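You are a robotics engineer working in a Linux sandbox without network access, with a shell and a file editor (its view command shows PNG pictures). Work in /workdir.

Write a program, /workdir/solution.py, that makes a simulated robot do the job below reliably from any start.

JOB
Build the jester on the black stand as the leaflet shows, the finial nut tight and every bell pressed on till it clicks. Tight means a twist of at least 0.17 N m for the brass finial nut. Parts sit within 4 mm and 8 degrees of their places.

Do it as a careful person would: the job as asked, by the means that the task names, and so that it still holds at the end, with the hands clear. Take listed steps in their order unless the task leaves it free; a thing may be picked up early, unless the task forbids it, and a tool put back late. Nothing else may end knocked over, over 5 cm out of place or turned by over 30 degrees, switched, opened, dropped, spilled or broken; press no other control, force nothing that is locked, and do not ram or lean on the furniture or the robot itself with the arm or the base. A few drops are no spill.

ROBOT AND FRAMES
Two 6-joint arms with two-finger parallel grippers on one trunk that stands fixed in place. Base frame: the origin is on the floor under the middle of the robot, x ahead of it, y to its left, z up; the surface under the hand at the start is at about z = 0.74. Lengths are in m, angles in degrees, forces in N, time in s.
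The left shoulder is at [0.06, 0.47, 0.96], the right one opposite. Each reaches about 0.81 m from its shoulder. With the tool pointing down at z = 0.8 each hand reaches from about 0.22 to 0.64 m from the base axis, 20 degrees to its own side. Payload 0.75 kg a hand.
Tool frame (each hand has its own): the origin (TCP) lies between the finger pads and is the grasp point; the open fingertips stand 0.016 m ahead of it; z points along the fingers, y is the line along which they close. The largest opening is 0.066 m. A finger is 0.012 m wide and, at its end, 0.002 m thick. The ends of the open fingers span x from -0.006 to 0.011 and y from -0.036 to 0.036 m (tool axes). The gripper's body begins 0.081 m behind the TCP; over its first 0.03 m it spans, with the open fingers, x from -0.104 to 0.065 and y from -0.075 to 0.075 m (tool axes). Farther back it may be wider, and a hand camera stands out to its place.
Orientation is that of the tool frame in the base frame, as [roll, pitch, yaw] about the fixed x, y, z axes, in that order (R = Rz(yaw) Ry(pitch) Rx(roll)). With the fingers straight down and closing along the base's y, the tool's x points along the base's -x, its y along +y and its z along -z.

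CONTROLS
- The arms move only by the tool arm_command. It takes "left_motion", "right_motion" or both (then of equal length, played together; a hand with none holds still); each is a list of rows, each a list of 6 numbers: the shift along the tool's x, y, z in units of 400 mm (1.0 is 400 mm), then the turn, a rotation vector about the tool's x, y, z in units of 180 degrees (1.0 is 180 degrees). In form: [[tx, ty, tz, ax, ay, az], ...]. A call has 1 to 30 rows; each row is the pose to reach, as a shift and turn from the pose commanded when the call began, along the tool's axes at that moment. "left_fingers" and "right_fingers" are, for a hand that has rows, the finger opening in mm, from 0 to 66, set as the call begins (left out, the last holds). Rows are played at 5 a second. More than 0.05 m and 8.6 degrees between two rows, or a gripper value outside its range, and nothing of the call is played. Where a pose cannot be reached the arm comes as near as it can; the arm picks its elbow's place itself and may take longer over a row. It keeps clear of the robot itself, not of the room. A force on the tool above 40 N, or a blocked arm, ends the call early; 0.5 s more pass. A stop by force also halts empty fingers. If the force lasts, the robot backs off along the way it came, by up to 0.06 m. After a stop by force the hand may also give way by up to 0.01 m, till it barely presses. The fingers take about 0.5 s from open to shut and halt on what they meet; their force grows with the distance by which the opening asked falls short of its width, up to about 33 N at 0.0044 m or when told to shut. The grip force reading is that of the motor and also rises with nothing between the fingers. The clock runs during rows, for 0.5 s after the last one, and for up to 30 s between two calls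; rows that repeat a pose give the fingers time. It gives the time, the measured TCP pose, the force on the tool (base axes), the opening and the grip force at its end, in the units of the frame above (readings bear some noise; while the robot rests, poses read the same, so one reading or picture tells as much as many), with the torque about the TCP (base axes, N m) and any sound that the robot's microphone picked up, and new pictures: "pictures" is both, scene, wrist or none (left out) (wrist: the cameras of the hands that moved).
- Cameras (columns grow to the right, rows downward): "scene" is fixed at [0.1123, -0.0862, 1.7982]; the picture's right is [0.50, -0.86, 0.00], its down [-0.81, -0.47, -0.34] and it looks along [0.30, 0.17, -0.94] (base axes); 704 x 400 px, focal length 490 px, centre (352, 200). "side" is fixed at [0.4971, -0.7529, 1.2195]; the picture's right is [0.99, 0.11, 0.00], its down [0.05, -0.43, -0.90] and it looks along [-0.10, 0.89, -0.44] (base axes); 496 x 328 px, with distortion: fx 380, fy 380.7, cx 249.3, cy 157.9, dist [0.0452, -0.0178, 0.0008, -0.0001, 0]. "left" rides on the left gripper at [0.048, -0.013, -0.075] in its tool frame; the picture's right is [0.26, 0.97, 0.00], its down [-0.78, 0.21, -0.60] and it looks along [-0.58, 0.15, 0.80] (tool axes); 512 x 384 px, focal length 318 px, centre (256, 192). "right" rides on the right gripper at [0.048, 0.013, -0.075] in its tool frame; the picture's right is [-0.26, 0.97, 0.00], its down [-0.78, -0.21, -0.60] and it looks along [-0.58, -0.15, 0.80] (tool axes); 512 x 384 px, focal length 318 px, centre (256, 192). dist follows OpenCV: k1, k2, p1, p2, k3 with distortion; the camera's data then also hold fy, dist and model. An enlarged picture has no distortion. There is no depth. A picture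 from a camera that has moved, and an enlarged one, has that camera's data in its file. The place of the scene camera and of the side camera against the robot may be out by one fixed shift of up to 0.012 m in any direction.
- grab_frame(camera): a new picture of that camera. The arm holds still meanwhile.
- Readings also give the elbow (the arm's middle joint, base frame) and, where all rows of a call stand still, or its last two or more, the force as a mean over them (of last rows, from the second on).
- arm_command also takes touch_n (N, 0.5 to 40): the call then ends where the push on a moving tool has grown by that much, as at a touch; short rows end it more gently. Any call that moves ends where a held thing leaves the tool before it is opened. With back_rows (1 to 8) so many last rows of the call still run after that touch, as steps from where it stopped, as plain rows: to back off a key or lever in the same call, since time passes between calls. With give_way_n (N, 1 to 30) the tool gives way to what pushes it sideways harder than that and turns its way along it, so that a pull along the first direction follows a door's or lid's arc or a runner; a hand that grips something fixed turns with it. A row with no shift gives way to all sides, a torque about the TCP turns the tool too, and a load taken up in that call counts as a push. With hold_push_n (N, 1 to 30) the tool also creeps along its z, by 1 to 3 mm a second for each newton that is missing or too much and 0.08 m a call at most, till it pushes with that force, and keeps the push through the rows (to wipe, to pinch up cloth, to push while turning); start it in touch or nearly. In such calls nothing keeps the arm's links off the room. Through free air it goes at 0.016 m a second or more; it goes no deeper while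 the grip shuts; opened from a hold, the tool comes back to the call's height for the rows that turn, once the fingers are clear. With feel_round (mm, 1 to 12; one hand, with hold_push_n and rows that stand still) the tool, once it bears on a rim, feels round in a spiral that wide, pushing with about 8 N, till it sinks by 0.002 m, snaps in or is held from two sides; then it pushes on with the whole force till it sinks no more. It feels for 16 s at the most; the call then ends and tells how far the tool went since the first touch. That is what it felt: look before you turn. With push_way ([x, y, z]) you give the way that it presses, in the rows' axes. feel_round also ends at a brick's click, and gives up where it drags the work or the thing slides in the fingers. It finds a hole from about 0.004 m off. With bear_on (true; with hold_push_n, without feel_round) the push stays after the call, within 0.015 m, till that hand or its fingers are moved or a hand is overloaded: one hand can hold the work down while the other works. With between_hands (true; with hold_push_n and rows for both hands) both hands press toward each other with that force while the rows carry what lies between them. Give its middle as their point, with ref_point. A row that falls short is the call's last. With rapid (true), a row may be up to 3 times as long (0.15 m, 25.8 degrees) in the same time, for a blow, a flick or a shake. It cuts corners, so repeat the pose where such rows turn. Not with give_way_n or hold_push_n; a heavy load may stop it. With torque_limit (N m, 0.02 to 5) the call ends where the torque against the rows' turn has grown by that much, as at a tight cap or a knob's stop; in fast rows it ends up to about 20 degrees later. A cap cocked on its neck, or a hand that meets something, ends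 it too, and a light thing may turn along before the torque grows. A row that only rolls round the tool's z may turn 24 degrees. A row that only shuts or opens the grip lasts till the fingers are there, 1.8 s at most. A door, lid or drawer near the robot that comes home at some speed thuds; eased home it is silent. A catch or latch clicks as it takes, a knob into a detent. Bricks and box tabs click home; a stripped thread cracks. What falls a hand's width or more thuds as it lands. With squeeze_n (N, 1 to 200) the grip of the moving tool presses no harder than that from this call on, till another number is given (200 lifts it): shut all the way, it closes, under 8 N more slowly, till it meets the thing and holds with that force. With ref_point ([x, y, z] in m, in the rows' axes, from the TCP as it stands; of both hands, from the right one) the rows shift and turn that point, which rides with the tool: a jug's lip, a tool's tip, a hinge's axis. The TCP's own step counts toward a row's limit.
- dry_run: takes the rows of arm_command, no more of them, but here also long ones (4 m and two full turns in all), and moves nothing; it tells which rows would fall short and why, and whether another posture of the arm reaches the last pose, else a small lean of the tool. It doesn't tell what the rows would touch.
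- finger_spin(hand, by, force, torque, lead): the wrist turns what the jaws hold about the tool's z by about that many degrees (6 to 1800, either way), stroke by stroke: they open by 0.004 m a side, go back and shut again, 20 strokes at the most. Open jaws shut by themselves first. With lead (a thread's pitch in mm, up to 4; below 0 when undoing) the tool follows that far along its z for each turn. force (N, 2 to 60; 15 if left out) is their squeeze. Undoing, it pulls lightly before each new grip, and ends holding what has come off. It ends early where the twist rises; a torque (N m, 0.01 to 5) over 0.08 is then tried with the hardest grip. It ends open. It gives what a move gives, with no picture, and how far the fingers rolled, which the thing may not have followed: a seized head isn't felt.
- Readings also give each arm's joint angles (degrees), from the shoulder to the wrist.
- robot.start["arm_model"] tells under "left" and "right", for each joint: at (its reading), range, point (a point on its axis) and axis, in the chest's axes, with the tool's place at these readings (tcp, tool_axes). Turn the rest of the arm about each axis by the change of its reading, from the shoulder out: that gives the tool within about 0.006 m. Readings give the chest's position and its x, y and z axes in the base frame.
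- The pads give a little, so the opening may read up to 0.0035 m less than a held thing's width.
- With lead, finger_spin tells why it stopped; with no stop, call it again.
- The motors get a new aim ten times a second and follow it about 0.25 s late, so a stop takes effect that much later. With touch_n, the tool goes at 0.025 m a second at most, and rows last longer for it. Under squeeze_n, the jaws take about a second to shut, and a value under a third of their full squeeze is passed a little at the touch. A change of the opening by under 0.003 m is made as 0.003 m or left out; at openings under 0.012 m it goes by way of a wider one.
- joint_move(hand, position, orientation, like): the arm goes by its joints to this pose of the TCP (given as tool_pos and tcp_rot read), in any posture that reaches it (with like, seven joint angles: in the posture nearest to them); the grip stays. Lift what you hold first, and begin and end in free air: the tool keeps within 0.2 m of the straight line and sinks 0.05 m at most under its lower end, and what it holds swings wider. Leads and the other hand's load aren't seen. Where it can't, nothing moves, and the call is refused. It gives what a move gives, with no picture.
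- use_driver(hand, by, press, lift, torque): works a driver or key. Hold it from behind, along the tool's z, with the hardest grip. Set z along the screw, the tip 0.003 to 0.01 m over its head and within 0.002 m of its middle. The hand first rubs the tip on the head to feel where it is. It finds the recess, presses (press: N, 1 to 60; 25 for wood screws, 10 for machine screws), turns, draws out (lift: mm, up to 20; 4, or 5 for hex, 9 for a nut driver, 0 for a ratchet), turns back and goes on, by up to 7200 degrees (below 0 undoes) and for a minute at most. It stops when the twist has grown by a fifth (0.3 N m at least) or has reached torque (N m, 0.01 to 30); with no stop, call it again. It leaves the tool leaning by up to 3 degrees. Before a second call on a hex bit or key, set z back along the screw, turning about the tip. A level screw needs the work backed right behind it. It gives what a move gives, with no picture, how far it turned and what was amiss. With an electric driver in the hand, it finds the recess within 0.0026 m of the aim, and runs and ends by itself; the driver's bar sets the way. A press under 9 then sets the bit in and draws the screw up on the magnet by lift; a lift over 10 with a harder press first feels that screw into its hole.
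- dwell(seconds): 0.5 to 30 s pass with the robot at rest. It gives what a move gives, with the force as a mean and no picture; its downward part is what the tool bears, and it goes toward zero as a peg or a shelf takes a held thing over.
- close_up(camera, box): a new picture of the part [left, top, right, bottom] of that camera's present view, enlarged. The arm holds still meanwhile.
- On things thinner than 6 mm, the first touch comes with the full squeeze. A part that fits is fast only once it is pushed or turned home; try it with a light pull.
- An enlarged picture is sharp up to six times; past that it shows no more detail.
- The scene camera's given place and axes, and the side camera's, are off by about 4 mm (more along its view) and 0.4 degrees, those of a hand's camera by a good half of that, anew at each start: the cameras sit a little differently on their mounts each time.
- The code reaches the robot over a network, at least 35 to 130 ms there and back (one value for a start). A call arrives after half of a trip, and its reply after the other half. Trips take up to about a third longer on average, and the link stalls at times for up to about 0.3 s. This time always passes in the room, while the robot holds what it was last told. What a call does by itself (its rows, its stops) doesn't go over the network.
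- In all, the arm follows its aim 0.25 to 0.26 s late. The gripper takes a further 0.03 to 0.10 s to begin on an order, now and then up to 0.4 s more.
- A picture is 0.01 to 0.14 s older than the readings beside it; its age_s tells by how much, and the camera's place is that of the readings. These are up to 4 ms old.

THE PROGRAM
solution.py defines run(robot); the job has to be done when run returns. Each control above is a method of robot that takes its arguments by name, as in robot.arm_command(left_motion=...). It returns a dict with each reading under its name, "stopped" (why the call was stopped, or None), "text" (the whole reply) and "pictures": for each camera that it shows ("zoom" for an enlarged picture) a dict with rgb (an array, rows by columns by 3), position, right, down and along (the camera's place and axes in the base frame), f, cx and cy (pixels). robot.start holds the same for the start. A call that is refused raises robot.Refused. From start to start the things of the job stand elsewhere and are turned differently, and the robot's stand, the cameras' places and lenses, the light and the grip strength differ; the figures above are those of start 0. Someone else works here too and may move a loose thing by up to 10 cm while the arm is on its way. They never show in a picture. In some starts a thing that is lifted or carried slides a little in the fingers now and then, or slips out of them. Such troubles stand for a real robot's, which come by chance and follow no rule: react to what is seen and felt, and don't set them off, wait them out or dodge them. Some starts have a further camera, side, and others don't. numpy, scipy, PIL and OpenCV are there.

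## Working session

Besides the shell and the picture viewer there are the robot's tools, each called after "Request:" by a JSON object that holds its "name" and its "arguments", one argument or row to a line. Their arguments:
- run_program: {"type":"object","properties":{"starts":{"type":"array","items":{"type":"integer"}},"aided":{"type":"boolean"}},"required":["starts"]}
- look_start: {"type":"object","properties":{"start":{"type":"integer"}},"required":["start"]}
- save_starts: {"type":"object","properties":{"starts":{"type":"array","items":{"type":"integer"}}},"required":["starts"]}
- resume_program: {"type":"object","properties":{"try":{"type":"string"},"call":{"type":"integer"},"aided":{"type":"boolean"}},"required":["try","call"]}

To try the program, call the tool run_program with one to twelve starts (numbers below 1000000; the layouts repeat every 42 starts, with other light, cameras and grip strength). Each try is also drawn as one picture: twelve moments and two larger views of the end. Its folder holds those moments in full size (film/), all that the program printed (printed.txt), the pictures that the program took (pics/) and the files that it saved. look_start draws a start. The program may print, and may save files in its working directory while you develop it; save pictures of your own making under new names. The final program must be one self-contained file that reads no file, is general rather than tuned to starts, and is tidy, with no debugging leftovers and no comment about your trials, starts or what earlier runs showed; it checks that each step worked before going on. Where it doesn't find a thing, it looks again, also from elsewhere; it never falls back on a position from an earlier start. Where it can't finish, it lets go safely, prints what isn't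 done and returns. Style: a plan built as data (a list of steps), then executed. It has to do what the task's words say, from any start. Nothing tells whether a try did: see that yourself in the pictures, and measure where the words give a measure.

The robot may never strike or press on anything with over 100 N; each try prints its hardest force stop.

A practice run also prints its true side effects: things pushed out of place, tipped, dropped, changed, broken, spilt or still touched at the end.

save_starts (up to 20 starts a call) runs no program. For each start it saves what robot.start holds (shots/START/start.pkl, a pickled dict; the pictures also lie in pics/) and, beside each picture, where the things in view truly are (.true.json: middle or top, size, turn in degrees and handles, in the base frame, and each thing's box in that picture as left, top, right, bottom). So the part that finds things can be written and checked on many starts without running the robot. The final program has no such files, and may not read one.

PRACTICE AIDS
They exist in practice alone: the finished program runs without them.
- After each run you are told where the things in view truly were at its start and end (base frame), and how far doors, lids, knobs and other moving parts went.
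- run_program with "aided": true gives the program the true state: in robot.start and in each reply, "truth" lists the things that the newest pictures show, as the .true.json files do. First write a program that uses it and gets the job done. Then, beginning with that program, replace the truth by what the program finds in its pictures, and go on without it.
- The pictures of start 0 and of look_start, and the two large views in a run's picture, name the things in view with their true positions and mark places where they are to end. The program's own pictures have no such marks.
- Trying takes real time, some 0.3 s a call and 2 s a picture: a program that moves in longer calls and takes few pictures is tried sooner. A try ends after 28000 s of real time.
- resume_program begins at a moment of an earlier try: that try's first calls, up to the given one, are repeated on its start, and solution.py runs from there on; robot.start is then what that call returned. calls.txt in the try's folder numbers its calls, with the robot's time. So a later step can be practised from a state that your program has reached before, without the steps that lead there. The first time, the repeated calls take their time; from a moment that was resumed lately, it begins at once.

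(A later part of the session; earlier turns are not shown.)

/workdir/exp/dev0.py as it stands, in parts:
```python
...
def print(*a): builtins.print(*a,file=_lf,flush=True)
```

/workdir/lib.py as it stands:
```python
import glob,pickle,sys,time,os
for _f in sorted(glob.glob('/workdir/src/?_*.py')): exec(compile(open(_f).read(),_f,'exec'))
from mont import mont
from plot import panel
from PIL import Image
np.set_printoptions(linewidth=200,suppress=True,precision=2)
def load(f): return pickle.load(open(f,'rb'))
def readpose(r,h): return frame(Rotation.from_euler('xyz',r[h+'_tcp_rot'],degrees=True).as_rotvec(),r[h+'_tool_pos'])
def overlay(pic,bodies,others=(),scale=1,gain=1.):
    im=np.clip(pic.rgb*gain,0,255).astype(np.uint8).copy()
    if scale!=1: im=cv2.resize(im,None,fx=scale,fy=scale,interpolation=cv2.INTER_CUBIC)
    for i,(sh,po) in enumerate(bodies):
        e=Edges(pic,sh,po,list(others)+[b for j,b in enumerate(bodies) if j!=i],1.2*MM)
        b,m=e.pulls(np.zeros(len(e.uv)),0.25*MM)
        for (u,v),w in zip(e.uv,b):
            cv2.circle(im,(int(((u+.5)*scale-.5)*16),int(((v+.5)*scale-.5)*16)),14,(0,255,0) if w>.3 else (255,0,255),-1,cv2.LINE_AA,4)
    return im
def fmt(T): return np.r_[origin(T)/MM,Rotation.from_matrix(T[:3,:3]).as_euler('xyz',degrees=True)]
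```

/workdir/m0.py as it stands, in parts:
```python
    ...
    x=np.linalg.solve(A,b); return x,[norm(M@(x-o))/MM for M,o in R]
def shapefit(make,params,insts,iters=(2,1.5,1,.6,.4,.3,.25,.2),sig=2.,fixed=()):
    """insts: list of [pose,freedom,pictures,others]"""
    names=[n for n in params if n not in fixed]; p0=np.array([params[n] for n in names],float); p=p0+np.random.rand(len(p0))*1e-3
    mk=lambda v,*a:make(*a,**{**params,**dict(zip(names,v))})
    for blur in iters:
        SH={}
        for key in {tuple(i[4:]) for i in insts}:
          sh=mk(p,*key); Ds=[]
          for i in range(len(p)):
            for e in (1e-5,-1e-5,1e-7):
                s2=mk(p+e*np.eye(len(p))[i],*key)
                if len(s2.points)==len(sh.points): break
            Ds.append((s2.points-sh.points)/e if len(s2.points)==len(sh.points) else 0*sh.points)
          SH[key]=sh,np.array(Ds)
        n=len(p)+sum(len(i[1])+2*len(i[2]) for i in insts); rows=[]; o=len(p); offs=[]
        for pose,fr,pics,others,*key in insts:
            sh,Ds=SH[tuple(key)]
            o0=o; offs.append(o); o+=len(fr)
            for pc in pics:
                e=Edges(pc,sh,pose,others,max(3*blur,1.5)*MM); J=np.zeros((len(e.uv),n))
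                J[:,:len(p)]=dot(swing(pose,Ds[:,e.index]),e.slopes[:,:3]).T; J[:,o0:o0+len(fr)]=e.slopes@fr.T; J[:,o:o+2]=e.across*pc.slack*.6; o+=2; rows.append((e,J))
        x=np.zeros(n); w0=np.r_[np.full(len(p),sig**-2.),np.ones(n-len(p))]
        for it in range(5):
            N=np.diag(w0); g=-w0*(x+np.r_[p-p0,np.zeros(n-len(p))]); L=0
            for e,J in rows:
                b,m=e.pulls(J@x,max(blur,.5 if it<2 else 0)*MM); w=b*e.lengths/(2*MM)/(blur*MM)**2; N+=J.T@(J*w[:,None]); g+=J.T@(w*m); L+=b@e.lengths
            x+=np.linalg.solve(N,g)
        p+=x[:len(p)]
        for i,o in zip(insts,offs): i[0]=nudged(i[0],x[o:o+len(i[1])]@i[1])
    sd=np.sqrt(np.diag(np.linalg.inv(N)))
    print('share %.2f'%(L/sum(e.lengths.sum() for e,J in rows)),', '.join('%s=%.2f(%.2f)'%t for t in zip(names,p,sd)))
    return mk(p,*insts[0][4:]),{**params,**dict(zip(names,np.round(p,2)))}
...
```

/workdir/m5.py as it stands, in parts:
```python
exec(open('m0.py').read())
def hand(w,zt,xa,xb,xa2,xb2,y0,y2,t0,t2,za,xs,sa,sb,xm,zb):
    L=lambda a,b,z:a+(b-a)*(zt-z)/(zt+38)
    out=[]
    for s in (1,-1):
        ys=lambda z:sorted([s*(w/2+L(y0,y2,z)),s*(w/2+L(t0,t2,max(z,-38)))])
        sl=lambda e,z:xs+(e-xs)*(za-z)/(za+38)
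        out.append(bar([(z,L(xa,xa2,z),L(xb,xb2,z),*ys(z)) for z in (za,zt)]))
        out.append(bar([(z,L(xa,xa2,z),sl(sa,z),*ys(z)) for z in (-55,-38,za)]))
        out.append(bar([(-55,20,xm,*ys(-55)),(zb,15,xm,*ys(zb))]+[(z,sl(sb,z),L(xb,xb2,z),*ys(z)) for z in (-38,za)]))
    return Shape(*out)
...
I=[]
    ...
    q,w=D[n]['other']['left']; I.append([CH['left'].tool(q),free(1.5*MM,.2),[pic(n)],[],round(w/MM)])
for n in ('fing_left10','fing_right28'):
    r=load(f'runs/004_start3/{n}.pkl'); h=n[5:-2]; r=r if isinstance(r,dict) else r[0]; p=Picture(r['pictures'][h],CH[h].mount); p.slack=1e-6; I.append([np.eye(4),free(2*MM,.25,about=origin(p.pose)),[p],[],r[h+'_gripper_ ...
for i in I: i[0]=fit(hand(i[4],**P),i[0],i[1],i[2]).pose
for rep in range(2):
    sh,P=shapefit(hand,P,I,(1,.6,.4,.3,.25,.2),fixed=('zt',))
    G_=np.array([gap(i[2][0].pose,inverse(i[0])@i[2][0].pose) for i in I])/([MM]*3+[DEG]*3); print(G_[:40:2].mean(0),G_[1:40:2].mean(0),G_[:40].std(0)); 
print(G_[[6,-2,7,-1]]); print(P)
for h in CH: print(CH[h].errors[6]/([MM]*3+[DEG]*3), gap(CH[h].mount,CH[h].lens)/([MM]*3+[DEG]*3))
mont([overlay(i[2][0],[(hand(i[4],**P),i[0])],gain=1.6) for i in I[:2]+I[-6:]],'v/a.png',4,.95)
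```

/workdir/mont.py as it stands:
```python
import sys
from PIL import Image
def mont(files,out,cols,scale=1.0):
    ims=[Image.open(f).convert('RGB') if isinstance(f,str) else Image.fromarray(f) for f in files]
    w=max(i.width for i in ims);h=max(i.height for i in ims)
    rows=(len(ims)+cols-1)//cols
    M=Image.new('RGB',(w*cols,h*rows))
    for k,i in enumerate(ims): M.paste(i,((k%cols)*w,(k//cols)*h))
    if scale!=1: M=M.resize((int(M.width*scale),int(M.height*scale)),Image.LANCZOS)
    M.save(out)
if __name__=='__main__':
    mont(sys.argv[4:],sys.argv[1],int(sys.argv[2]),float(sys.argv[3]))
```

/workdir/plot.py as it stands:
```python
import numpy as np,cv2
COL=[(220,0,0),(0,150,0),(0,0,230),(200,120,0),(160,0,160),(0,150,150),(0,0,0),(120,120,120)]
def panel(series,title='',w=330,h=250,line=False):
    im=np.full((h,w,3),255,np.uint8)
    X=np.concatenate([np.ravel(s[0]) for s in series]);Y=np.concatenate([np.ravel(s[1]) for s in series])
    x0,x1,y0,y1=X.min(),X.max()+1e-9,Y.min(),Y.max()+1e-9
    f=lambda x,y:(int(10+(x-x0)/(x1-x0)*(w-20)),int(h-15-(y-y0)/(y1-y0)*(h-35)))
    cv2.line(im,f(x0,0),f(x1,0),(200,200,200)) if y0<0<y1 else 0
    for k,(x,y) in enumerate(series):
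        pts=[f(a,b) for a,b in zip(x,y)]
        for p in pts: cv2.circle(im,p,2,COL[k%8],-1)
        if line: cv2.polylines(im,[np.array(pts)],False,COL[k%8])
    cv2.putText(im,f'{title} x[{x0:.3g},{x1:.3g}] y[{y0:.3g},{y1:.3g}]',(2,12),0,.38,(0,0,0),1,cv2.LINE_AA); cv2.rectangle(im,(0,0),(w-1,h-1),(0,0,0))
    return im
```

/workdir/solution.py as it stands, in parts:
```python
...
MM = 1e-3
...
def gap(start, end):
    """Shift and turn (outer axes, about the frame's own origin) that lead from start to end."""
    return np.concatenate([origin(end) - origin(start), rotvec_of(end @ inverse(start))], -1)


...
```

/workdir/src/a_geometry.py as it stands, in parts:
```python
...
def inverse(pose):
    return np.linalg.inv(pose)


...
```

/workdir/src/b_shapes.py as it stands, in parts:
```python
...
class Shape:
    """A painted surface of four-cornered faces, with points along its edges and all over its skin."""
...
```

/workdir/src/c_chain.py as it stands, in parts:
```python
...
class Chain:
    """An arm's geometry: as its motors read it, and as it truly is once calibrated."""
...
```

View /workdir/v/a.png

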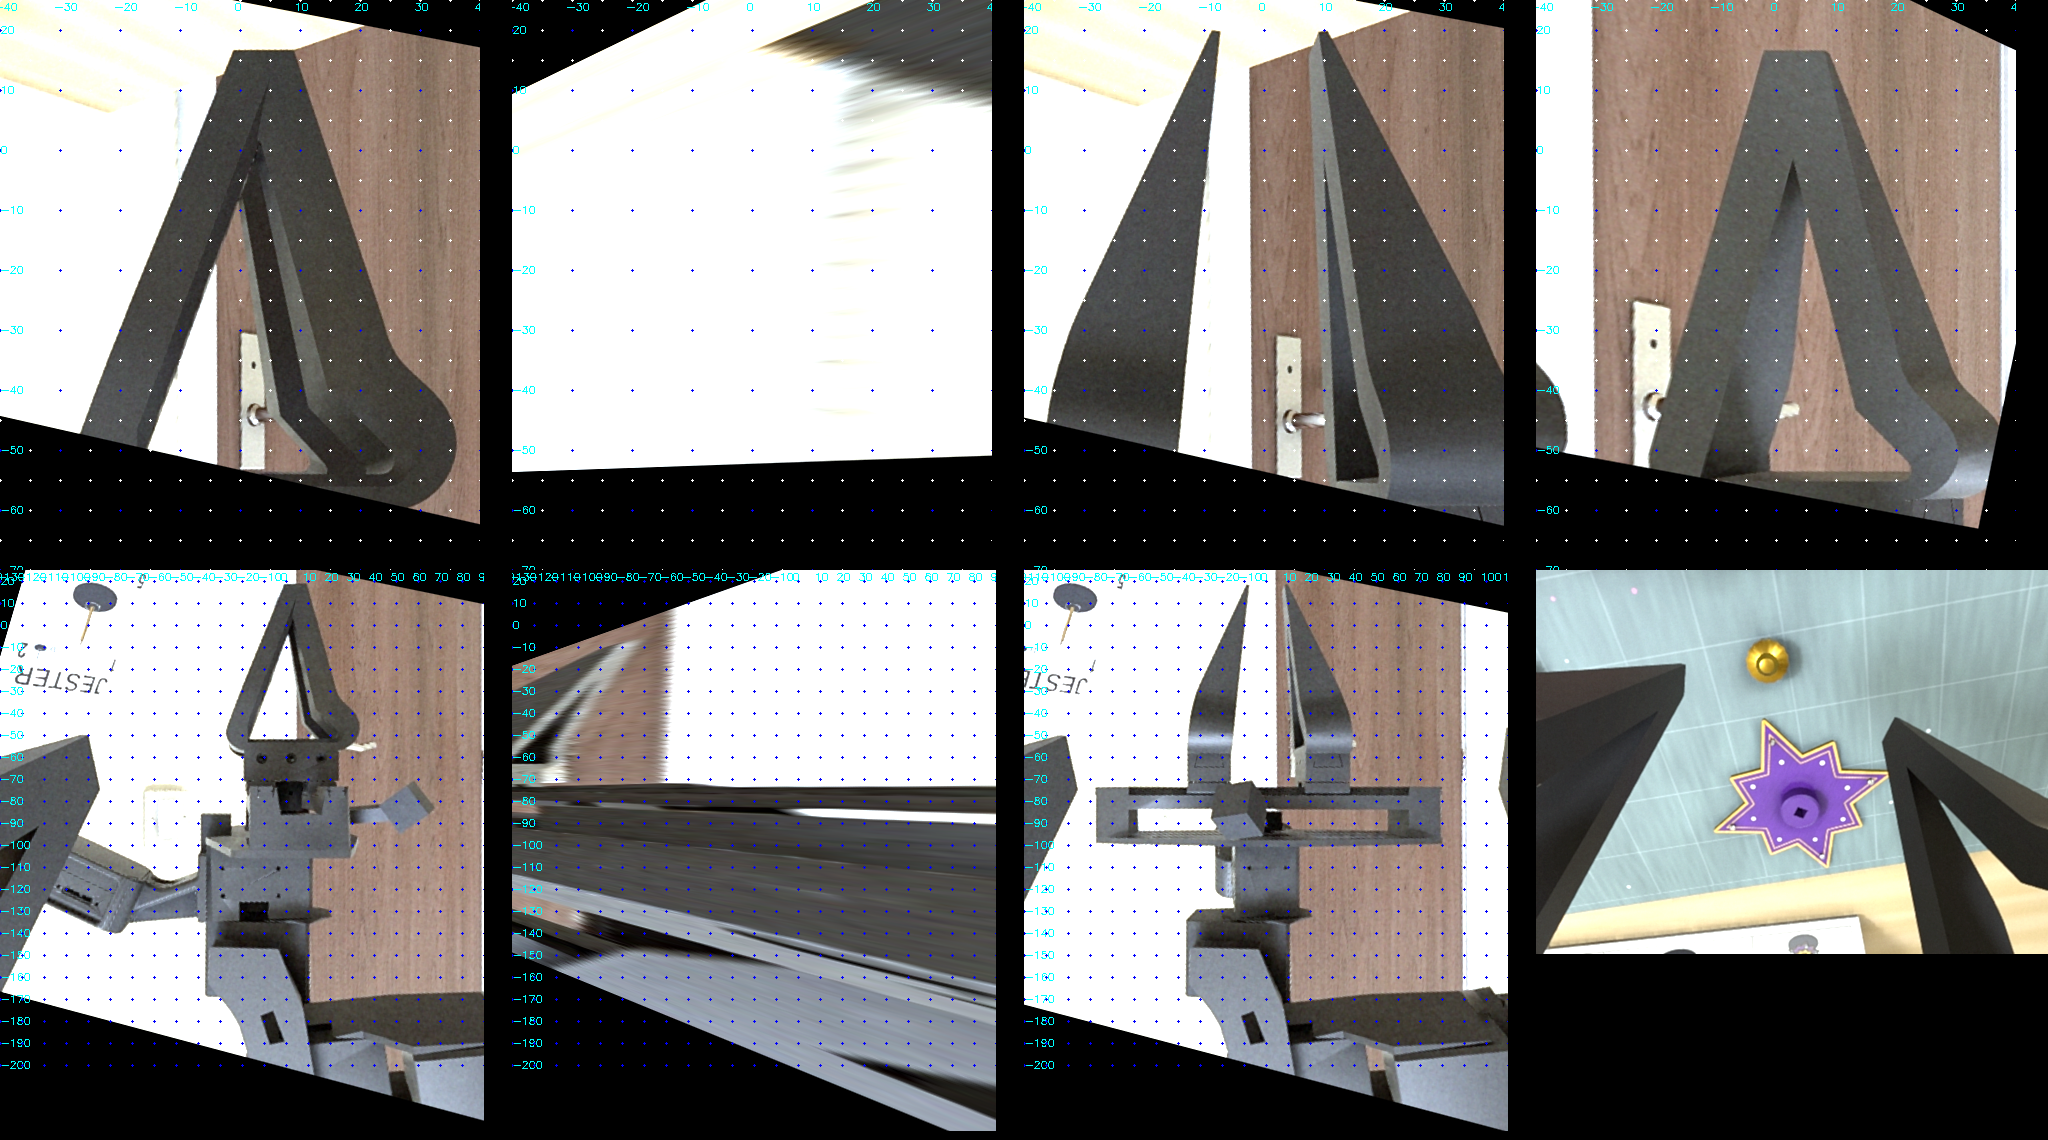

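```bash
cd /workdir && rm -f v/a.png && python3 -c "
import pickle; r=pickle.load(open('runs/004_start3/fing_left10.pkl','rb')); print({k:(list(v)[:9] if isinstance(v,dict) else type(v)) for k,v in r.items()})"; grep -n "fing_" -B3 exp/e3.py | head -20; grep -n "dump" exp/e3.py
```

```text
{'pic': ['position', 'right', 'down', 'along', 'f', 'cx', 'cy', 'age_s', 'rgb'], 'r': ['stopped', 'text', 't', 'left_tool_pos', 'left_tcp_rot', 'left_force', 'left_mean force', 'left_torque', 'left_gripper_width'], 'truth': <class 'list'>}
25:    pickle.dump(L,open('L.pkl','wb'))
```

```bash
cd /workdir && sed -i "s/r=r if isinstance(r,dict) else r\[0\]; p=Picture(r\['pictures'\]\[h\]/p=Picture(r['pic']/; s/r\[h+'_gripper_width'\]/r['r'][h+'_gripper_width']/; s/'v\/a.png',4,.95/'v\/a.png',4,.8/" m5.py && python3 m5.py
```

```text
share 0.52 xa=1.69(0.07), xb=11.81(0.06), xa2=-17.79(0.05), xb2=22.34(0.05), y0=-0.15(0.02), y2=5.20(0.02), t0=1.16(0.05), t2=21.96(0.04), za=-0.68(0.05), xs=5.41(0.06), sa=-7.70(0.05), sb=12.51(0.05), xm=29.27(0.06), zb=-48.35(0.07)
[ 2.71 -0.16  0.94 -0.13 -0.07 -0.54] [ 3.12 -1.2   0.88  0.12 -0.08  0.16] [1.53 1.35 2.49 0.2  0.19 0.44]
share 0.53 xa=1.93(0.07), xb=12.08(0.06), xa2=-17.26(0.05), xb2=22.49(0.04), y0=-0.13(0.02), y2=4.99(0.03), t0=1.27(0.05), t2=21.59(0.04), za=-0.81(0.05), xs=5.69(0.06), sa=-7.21(0.05), sb=12.81(0.05), xm=29.02(0.06), zb=-48.12(0.07)
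[ 2.73 -0.02  0.77 -0.06  0.11 -0.52] [ 3.06 -1.45  0.76  0.01  0.13  0.12] [1.52 1.46 2.45 0.16 0.17 0.43]
[[ 3.14  2.02  1.03  0.08  0.11 -0.31]
 [ 0.67  1.12  0.22 -0.1   1.43 -1.23]
 [ 2.64 -2.86  2.26 -0.22 -0.07 -0.17]
 [ 0.48 -2.28  1.03 -0.09  1.36  0.35]]
{'zt': 16, 'xa': np.float64(1.93), 'xb': np.float64(12.08), 'xa2': np.float64(-17.26), 'xb2': np.float64(22.49), 'y0': np.float64(-0.13), 'y2': np.float64(4.99), 't0': np.float64(1.27), 't2': np.float64(21.59), 'za': np.float64(-0.81), 'xs': np.float64(5.69), 'sa': np.float64(-7.21), 'sb': np.float64(12.81), 'xm': np.float64(29.02), 'zb': np.float64(-48.12)}
[ 2.35 -0.16  0.68  0.04 -0.07 -0.08] [ 0.33  2.34  0.64  0.11  0.01 -0.02]
[-2.55 -0.02  1.71 -0.15  0.19  0.16] [-0.32 -2.72  1.39 -0.2  -0.2   0.02]
```

View /workdir/v/a.png

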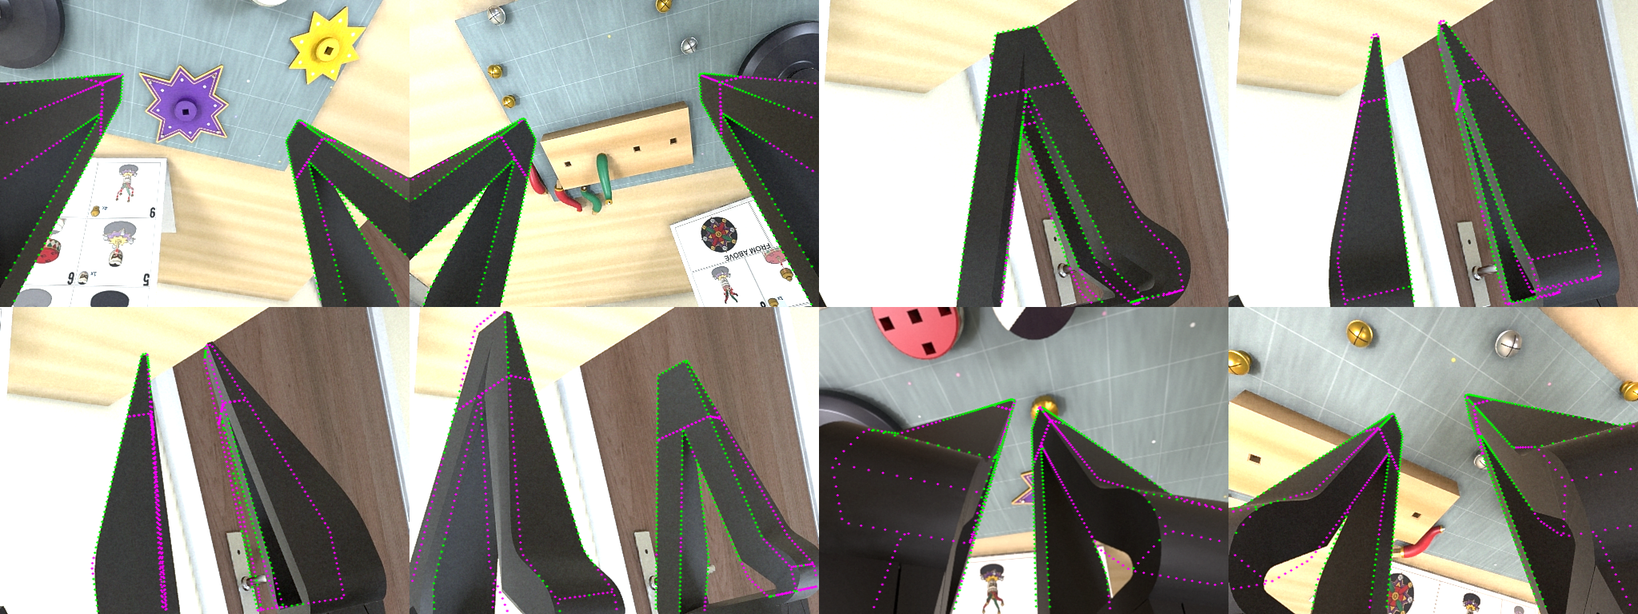

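```bash
cd /workdir && rm v/a.png; python3 - <<'E'
s=open('m0.py').read()
s=s.replace("    for blur in iters:\n","    acc=[np.zeros(len(i[1])) for i in insts] if base is None else [np.linalg.lstsq(i[1].T,gap(b,i[0]),rcond=None)[0] for i,b in zip(insts,base)]\n    for blur in iters:\n").replace("fixed=()):","fixed=(),base=None):")
s=s.replace("        for it in range(5):\n","        x0=np.r_[p-p0,np.zeros(n-len(p))]\n        for a,o in zip(acc,offs): x0[o:o+len(a)]=a\n        for it in range(5):\n").replace("g=-w0*(x+np.r_[p-p0,np.zeros(n-len(p))])","g=-w0*(x+x0)")
s=s.replace("        p+=x[:len(p)]\n","        p+=x[:len(p)]\n        for a,o in zip(acc,offs): a+=x[o:o+len(a)]\n")
open('m0.py','w').write(s)
s=open('m5.py').read()
a=s.index("def hand"); b=s.index("I=[]")
s=s[:a]+'''def hand(w,zt,xa,xb,xa2,xb2,y0,y2,t0,t2,za,xs,sa,sb,xm,xn,zk):
    o=np.array([(xa,zt),(xb,zt),(xb2,zk),(xn,-43),(xm,-50),(25,-57),(-18,-57),(-21,-50),(xa2,zk)]); sl=np.array([(xs-.01,za),(xs+.01,za),(sb,zk),(13.5,-43),(22,-51),(22,-53.5),(-11,-53.5),(-10.5,-50),(sa,zk)])
    ring=lambda c,ys:np.c_[c[:,0],w/2+np.interp(c[:,1],[-57,zk,zt],ys),c[:,1]]
    yi=[y0+(y2-y0)*(zt+57)/(zt-zk),y2,y0]; yo=[t2+2,t2,t0]
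    r=np.array([ring(o,yi),ring(o,yo),ring(sl,yo),ring(sl,yi),ring(o,yi),ring(o,yi)+[0,.01,0]])*MM
    return Shape((r,DARK),((r*[1,-1,1])[:,::-1],DARK))
P=dict(zt=16.3,xa=-2,xb=8.5,xa2=-18,xb2=23,y0=0,y2=4,t0=1.2,t2=22,za=-1.5,xs=3.2,sa=-7,sb=12.5,xm=30,xn=28,zk=-38)
'''+s[b:]
s=s.replace("for i in I: i[0]=fit","B=[i[0] for i in I]\nfor i in I: i[0]=fit").replace("fixed=('zt',))","fixed=('zk',),base=B)").replace("print(P)","")
open('m5.py','w').write(s)
E
python3 m5.py
```

```text
share 0.60 zt=14.72(0.07), xa=2.86(0.06), xb=12.94(0.06), xa2=-16.22(0.03), xb2=23.07(0.03), y0=-0.41(0.03), y2=4.87(0.03), t0=1.32(0.06), t2=21.19(0.04), za=-2.51(0.07), xs=6.47(0.05), sa=-6.29(0.03), sb=13.52(0.03), xm=31.23(0.06), xn=26.47(0.04)
[ 3.53  0.28  0.34 -0.06  0.03 -0.33] [ 3.77 -1.41  0.36  0.09  0.05  0.13] [1.55 1.42 2.31 0.16 0.13 0.27]
share 0.61 zt=14.46(0.07), xa=2.93(0.06), xb=12.96(0.06), xa2=-16.17(0.03), xb2=23.04(0.03), y0=-0.52(0.03), y2=4.80(0.03), t0=1.22(0.06), t2=21.11(0.04), za=-2.66(0.07), xs=6.52(0.05), sa=-6.28(0.03), sb=13.51(0.03), xm=31.72(0.06), xn=26.35(0.04)
[ 3.45  0.28  0.41 -0.08  0.02 -0.34] [ 3.55 -1.52  0.66  0.1   0.05  0.15] [1.64 1.5  2.53 0.17 0.13 0.28]
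[[ 3.74  2.15  0.65  0.02  0.07 -0.23]
 [ 3.09  1.56 -0.4  -0.58  0.39 -0.05]
 [ 3.18 -2.68  1.9  -0.09 -0.1  -0.08]
 [ 1.95 -3.01  1.07 -0.13  0.63 -0.22]]
[ 2.35 -0.16  0.68  0.04 -0.07 -0.08] [ 0.33  2.34  0.64  0.11  0.01 -0.02]
[-2.55 -0.02  1.71 -0.15  0.19  0.16] [-0.32 -2.72  1.39 -0.2  -0.2   0.02]
```

View /workdir/v/a.png

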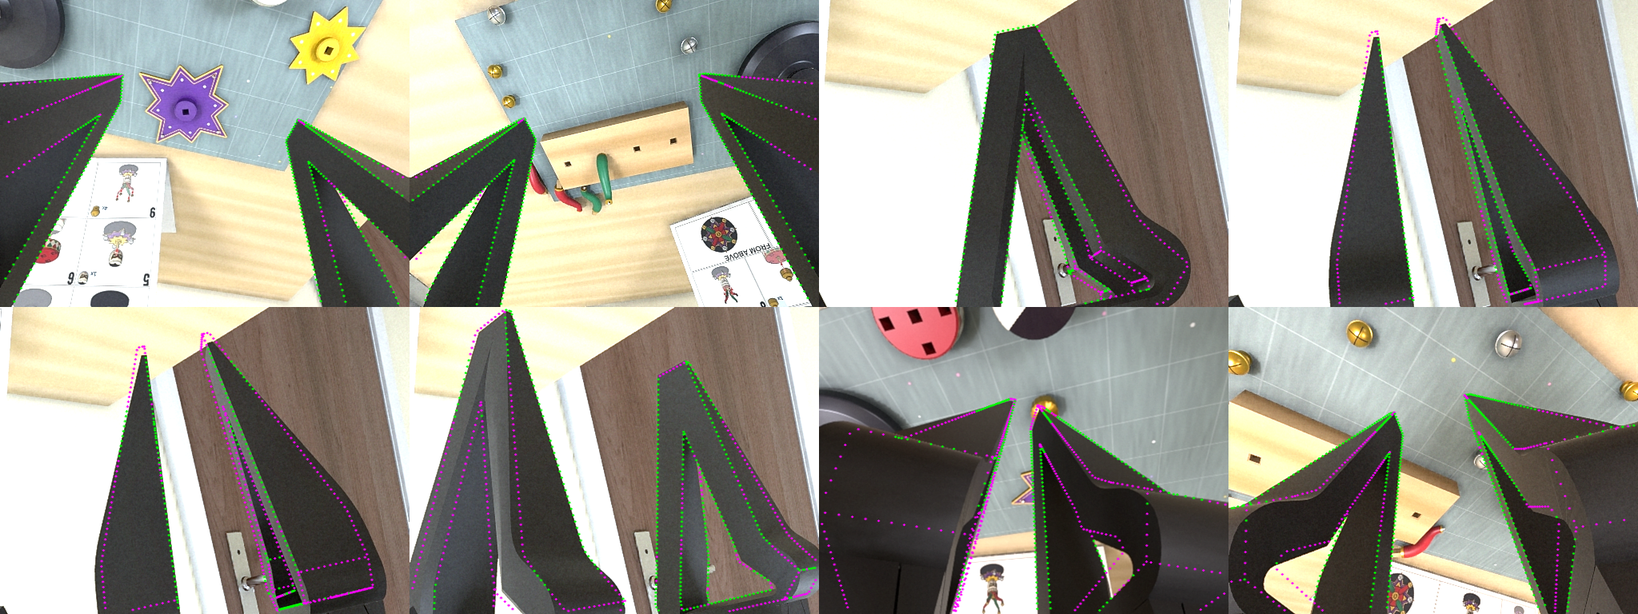

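```bash
cd /workdir && rm v/a.png; python3 - <<'E'
s=open('m5.py').read()
s=s.replace("xm,xn,zk):","xm,xn,zk,ws):\n    w=w*(1+ws/66)").replace("zk=-38)","zk=-38,ws=0)").replace("fixed=('zk',)","fixed=('zk','xm','xn')")
s=s.replace("    return Shape((r,DARK),((r*[1,-1,1])[:,::-1],DARK))","""    S=Shape((r,DARK),((r*[1,-1,1])[:,::-1],DARK)); k=S.points[:,2]>-.0261
    S.points,S.runs,S.sides,S.marked=S.points[k],S.runs[k],S.sides[k],S.marked[k]; return S""")
s=s.replace("('fing_left10','fing_right28')","('fing_left40','fing_left18','fing_right40','fing_right10','fing_left10','fing_right28')").replace("G_[[6,-2,7,-1]]","G_[[6,-6,-5,-2,7,-4,-1,-3]]").replace("I[:2]+I[-6:]","I[:2]+I[40:44]+I[-2:]")
s+="\nfor i,b in zip(I[40:44],B[40:44]): print(fmt(inverse(b)@i[0]))"
open('m5.py','w').write(s)
E
python3 m5.py
```

```text
share 0.65 zt=15.19(0.45), xa=-0.99(0.32), xb=8.76(0.30), xa2=-21.30(0.43), xb2=20.22(0.28), y0=-0.24(0.05), y2=5.65(0.07), t0=1.86(0.07), t2=22.25(0.19), za=-2.26(0.40), xs=2.51(0.31), sa=-11.41(0.41), sb=9.39(0.30), ws=0.24(0.34)
[ 0.18  0.18 -0.07 -0.07  0.02 -0.24] [ 0.23 -1.28  0.15  0.13  0.05  0.13] [1.63 1.39 2.61 0.14 0.1  0.24]
share 0.65 zt=15.41(0.45), xa=-1.37(0.32), xb=8.41(0.30), xa2=-21.98(0.43), xb2=19.81(0.28), y0=-0.28(0.05), y2=5.75(0.06), t0=1.87(0.07), t2=22.64(0.19), za=-2.08(0.40), xs=2.12(0.31), sa=-12.13(0.40), sb=8.96(0.29), ws=0.52(0.34)
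[-0.05  0.1  -0.14 -0.09  0.02 -0.24] [ 0.01 -1.2   0.1   0.16  0.05  0.13] [1.63 1.36 2.62 0.16 0.1  0.24]
[[ 0.27  1.73  0.33 -0.1   0.02 -0.24]
 [ 0.03  1.76  0.14 -0.05  0.16 -0.32]
 [-0.34  1.94  0.58 -0.02  0.22 -0.29]
 [-0.91  2.42  1.99  0.09  0.22 -0.15]
 [-0.47 -2.24  1.34  0.04 -0.05 -0.05]
 [-0.66 -2.16  1.16  0.03  0.03  0.1 ]
 [-0.45 -1.96  0.26  0.04  0.09  0.21]
 [-1.55 -2.7   2.69 -0.09  0.13  0.03]]
[ 2.35 -0.16  0.68  0.04 -0.07 -0.08] [ 0.33  2.34  0.64  0.11  0.01 -0.02]
[-2.55 -0.02  1.71 -0.15  0.19  0.16] [-0.32 -2.72  1.39 -0.2  -0.2   0.02]
[-0.21 -1.07  0.14 -0.1  -0.01 -0.33]
[-2.38  0.01  1.87 -0.27  0.08 -0.1 ]
[-0.99  0.67  0.62  0.54  0.13 -0.49]
[-0.95  0.19  1.3  -0.74  0.36 -0.24]
```

```bash
cd /workdir && cat > t1.py <<'E'
exec(open('lib.py').read())
import json
for n in range(20):
    st=load(f'shots/{n}/start.pkl'); C={h:Chain(st['arm_model'][h],np.round(st['chest position'],3)) for h in ('left','right')}
    T={}
    for f in glob.glob(f'shots/{n}/**/*.true.json',recursive=True):
        j=json.load(open(f)); 
        for t in (j['things'] if isinstance(j,dict) else j): T[(t['name'],tuple(t['centre']))]=t
    d=lambda t,h:norm((np.array(t['centre'])-C[h].shoulder)[:2])
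    g=lambda w:[t for t in T.values() if w in t['name']]
    s=g('stand')[0]
    print(n,C['left'].shoulder,'stand %.3f %.3f'%(d(s,'left'),d(s,'right')),'left parts',np.array([d(g(w)[0],'left') if g(w) else 0 for w in ('ruff','frill','head','crown','nut')]),'horns R',np.array([d(t,'right') for t in g('horn')]),'bells R %.2f-%.2f'%(min(d(t,'right') for t in g('bell')),max(d(t,'right') for t in g('bell'))),[t['tilt'] for t in g('bell') if t['tilt']])
E
python3 t1.py; python3 -c "
import pickle; print(pickle.load(open('/workdir/shots/0/start.pkl','rb'))['arm_model']['left']['range'])"
```

```text
0 [0.06 0.47 0.96] stand 0.526 0.735 left parts [0.49 0.37 0.32 0.37 0.27] horns R [0.53 0.58 0.59 0.63] bells R 0.36-0.72 []
1 [0.06 0.47 0.96] stand 0.664 0.623 left parts [0.55 0.38 0.35 0.47 0.4 ] horns R [0.58 0.64 0.66 0.61] bells R 0.30-0.57 [76]
2 [0.06 0.47 0.96] stand 0.604 0.716 left parts [0.52 0.42 0.38 0.45 0.28] horns R [0.74 0.7  0.7  0.51] bells R 0.37-0.60 []
3 [0.06 0.47 0.96] stand 0.529 0.658 left parts [0.51 0.29 0.31 0.36 0.41] horns R [0.48 0.56 0.69 0.65] bells R 0.31-0.57 [90]
4 [0.06 0.47 0.96] stand 0.660 0.517 left parts [0.56 0.42 0.38 0.48 0.54] horns R [0.55 0.48 0.67 0.53] bells R 0.26-0.43 []
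5 [0.06 0.47 0.96] stand 0.527 0.703 left parts [0.46 0.43 0.32 0.42 0.23] horns R [0.73 0.63 0.64 0.61] bells R 0.32-0.47 [90, 8]
6 [0.06 0.47 0.96] stand 0.504 0.636 left parts [0.48 0.36 0.26 0.39 0.37] horns R [0.78 0.59 0.64 0.72] bells R 0.33-0.66 []
7 [0.06 0.47 0.96] stand 0.543 0.692 left parts [0.47 0.37 0.33 0.39 0.27] horns R [0.61 0.67 0.73 0.6 ] bells R 0.40-0.59 [71]
8 [0.06 0.47 0.96] stand 0.634 0.598 left parts [0.55 0.39 0.34 0.45 0.27] horns R [0.61 0.47 0.56 0.68] bells R 0.33-0.61 []
9 [0.06 0.47 0.96] stand 0.590 0.683 left parts [0.52 0.41 0.31 0.4  0.3 ] horns R [0.61 0.64 0.45 0.56] bells R 0.30-0.48 []
10 [0.06 0.47 0.96] stand 0.503 0.686 left parts [0.52 0.38 0.27 0.4  0.31] horns R [0.69 0.66 0.65 0.54] bells R 0.32-0.60 []
11 [0.06 0.47 0.96] stand 0.557 0.689 left parts [0.51 0.34 0.29 0.4  0.25] horns R [0.68 0.66 0.57 0.57] bells R 0.32-0.65 []
12 [0.06 0.47 0.96] stand 0.550 0.690 left parts [0.5  0.37 0.34 0.4  0.27] horns R [0.62 0.58 0.68 0.52] bells R 0.35-0.61 []
13 [0.06 0.47 0.96] stand 0.515 0.631 left parts [0.49 0.28 0.31 0.41 0.31] horns R [0.48 0.73 0.7  0.67] bells R 0.32-0.56 []
14 [0.06 0.47 0.96] stand 0.585 0.652 left parts [0.51 0.36 0.37 0.44 0.31] horns R [0.64 0.51 0.58 0.54] bells R 0.31-0.50 []
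15 [0.06 0.47 0.96] stand 0.553 0.681 left parts [0.53 0.32 0.39 0.4  0.36] horns R [0.68 0.53 0.65 0.52] bells R 0.41-0.61 []
16 [0.06 0.47 0.96] stand 0.490 0.772 left parts [0.45 0.41 0.3  0.33 0.24] horns R [0.74 0.61 0.66 0.57] bells R 0.33-0.68 [76, 76]
17 [0.06 0.47 0.96] stand 0.623 0.684 left parts [0.54 0.43 0.36 0.32 0.43] horns R [0.66 0.51 0.65 0.59] bells R 0.42-0.54 [90]
18 [0.06 0.47 0.96] stand 0.610 0.607 left parts [0.51 0.43 0.38 0.45 0.27] horns R [0.73 0.54 0.46 0.57] bells R 0.25-0.49 []
19 [0.06 0.47 0.96] stand 0.528 0.676 left parts [0.53 0.36 0.38 0.36 0.27] horns R [0.8  0.56 0.73 0.69] bells R 0.33-0.62 []
[[-175.0, 175.0], [-104.0, 70.0], [0.0, 0.0], [2.0, 178.0], [-175.0, 175.0], [-105.0, 126.0], [-175.0, 175.0]]
```

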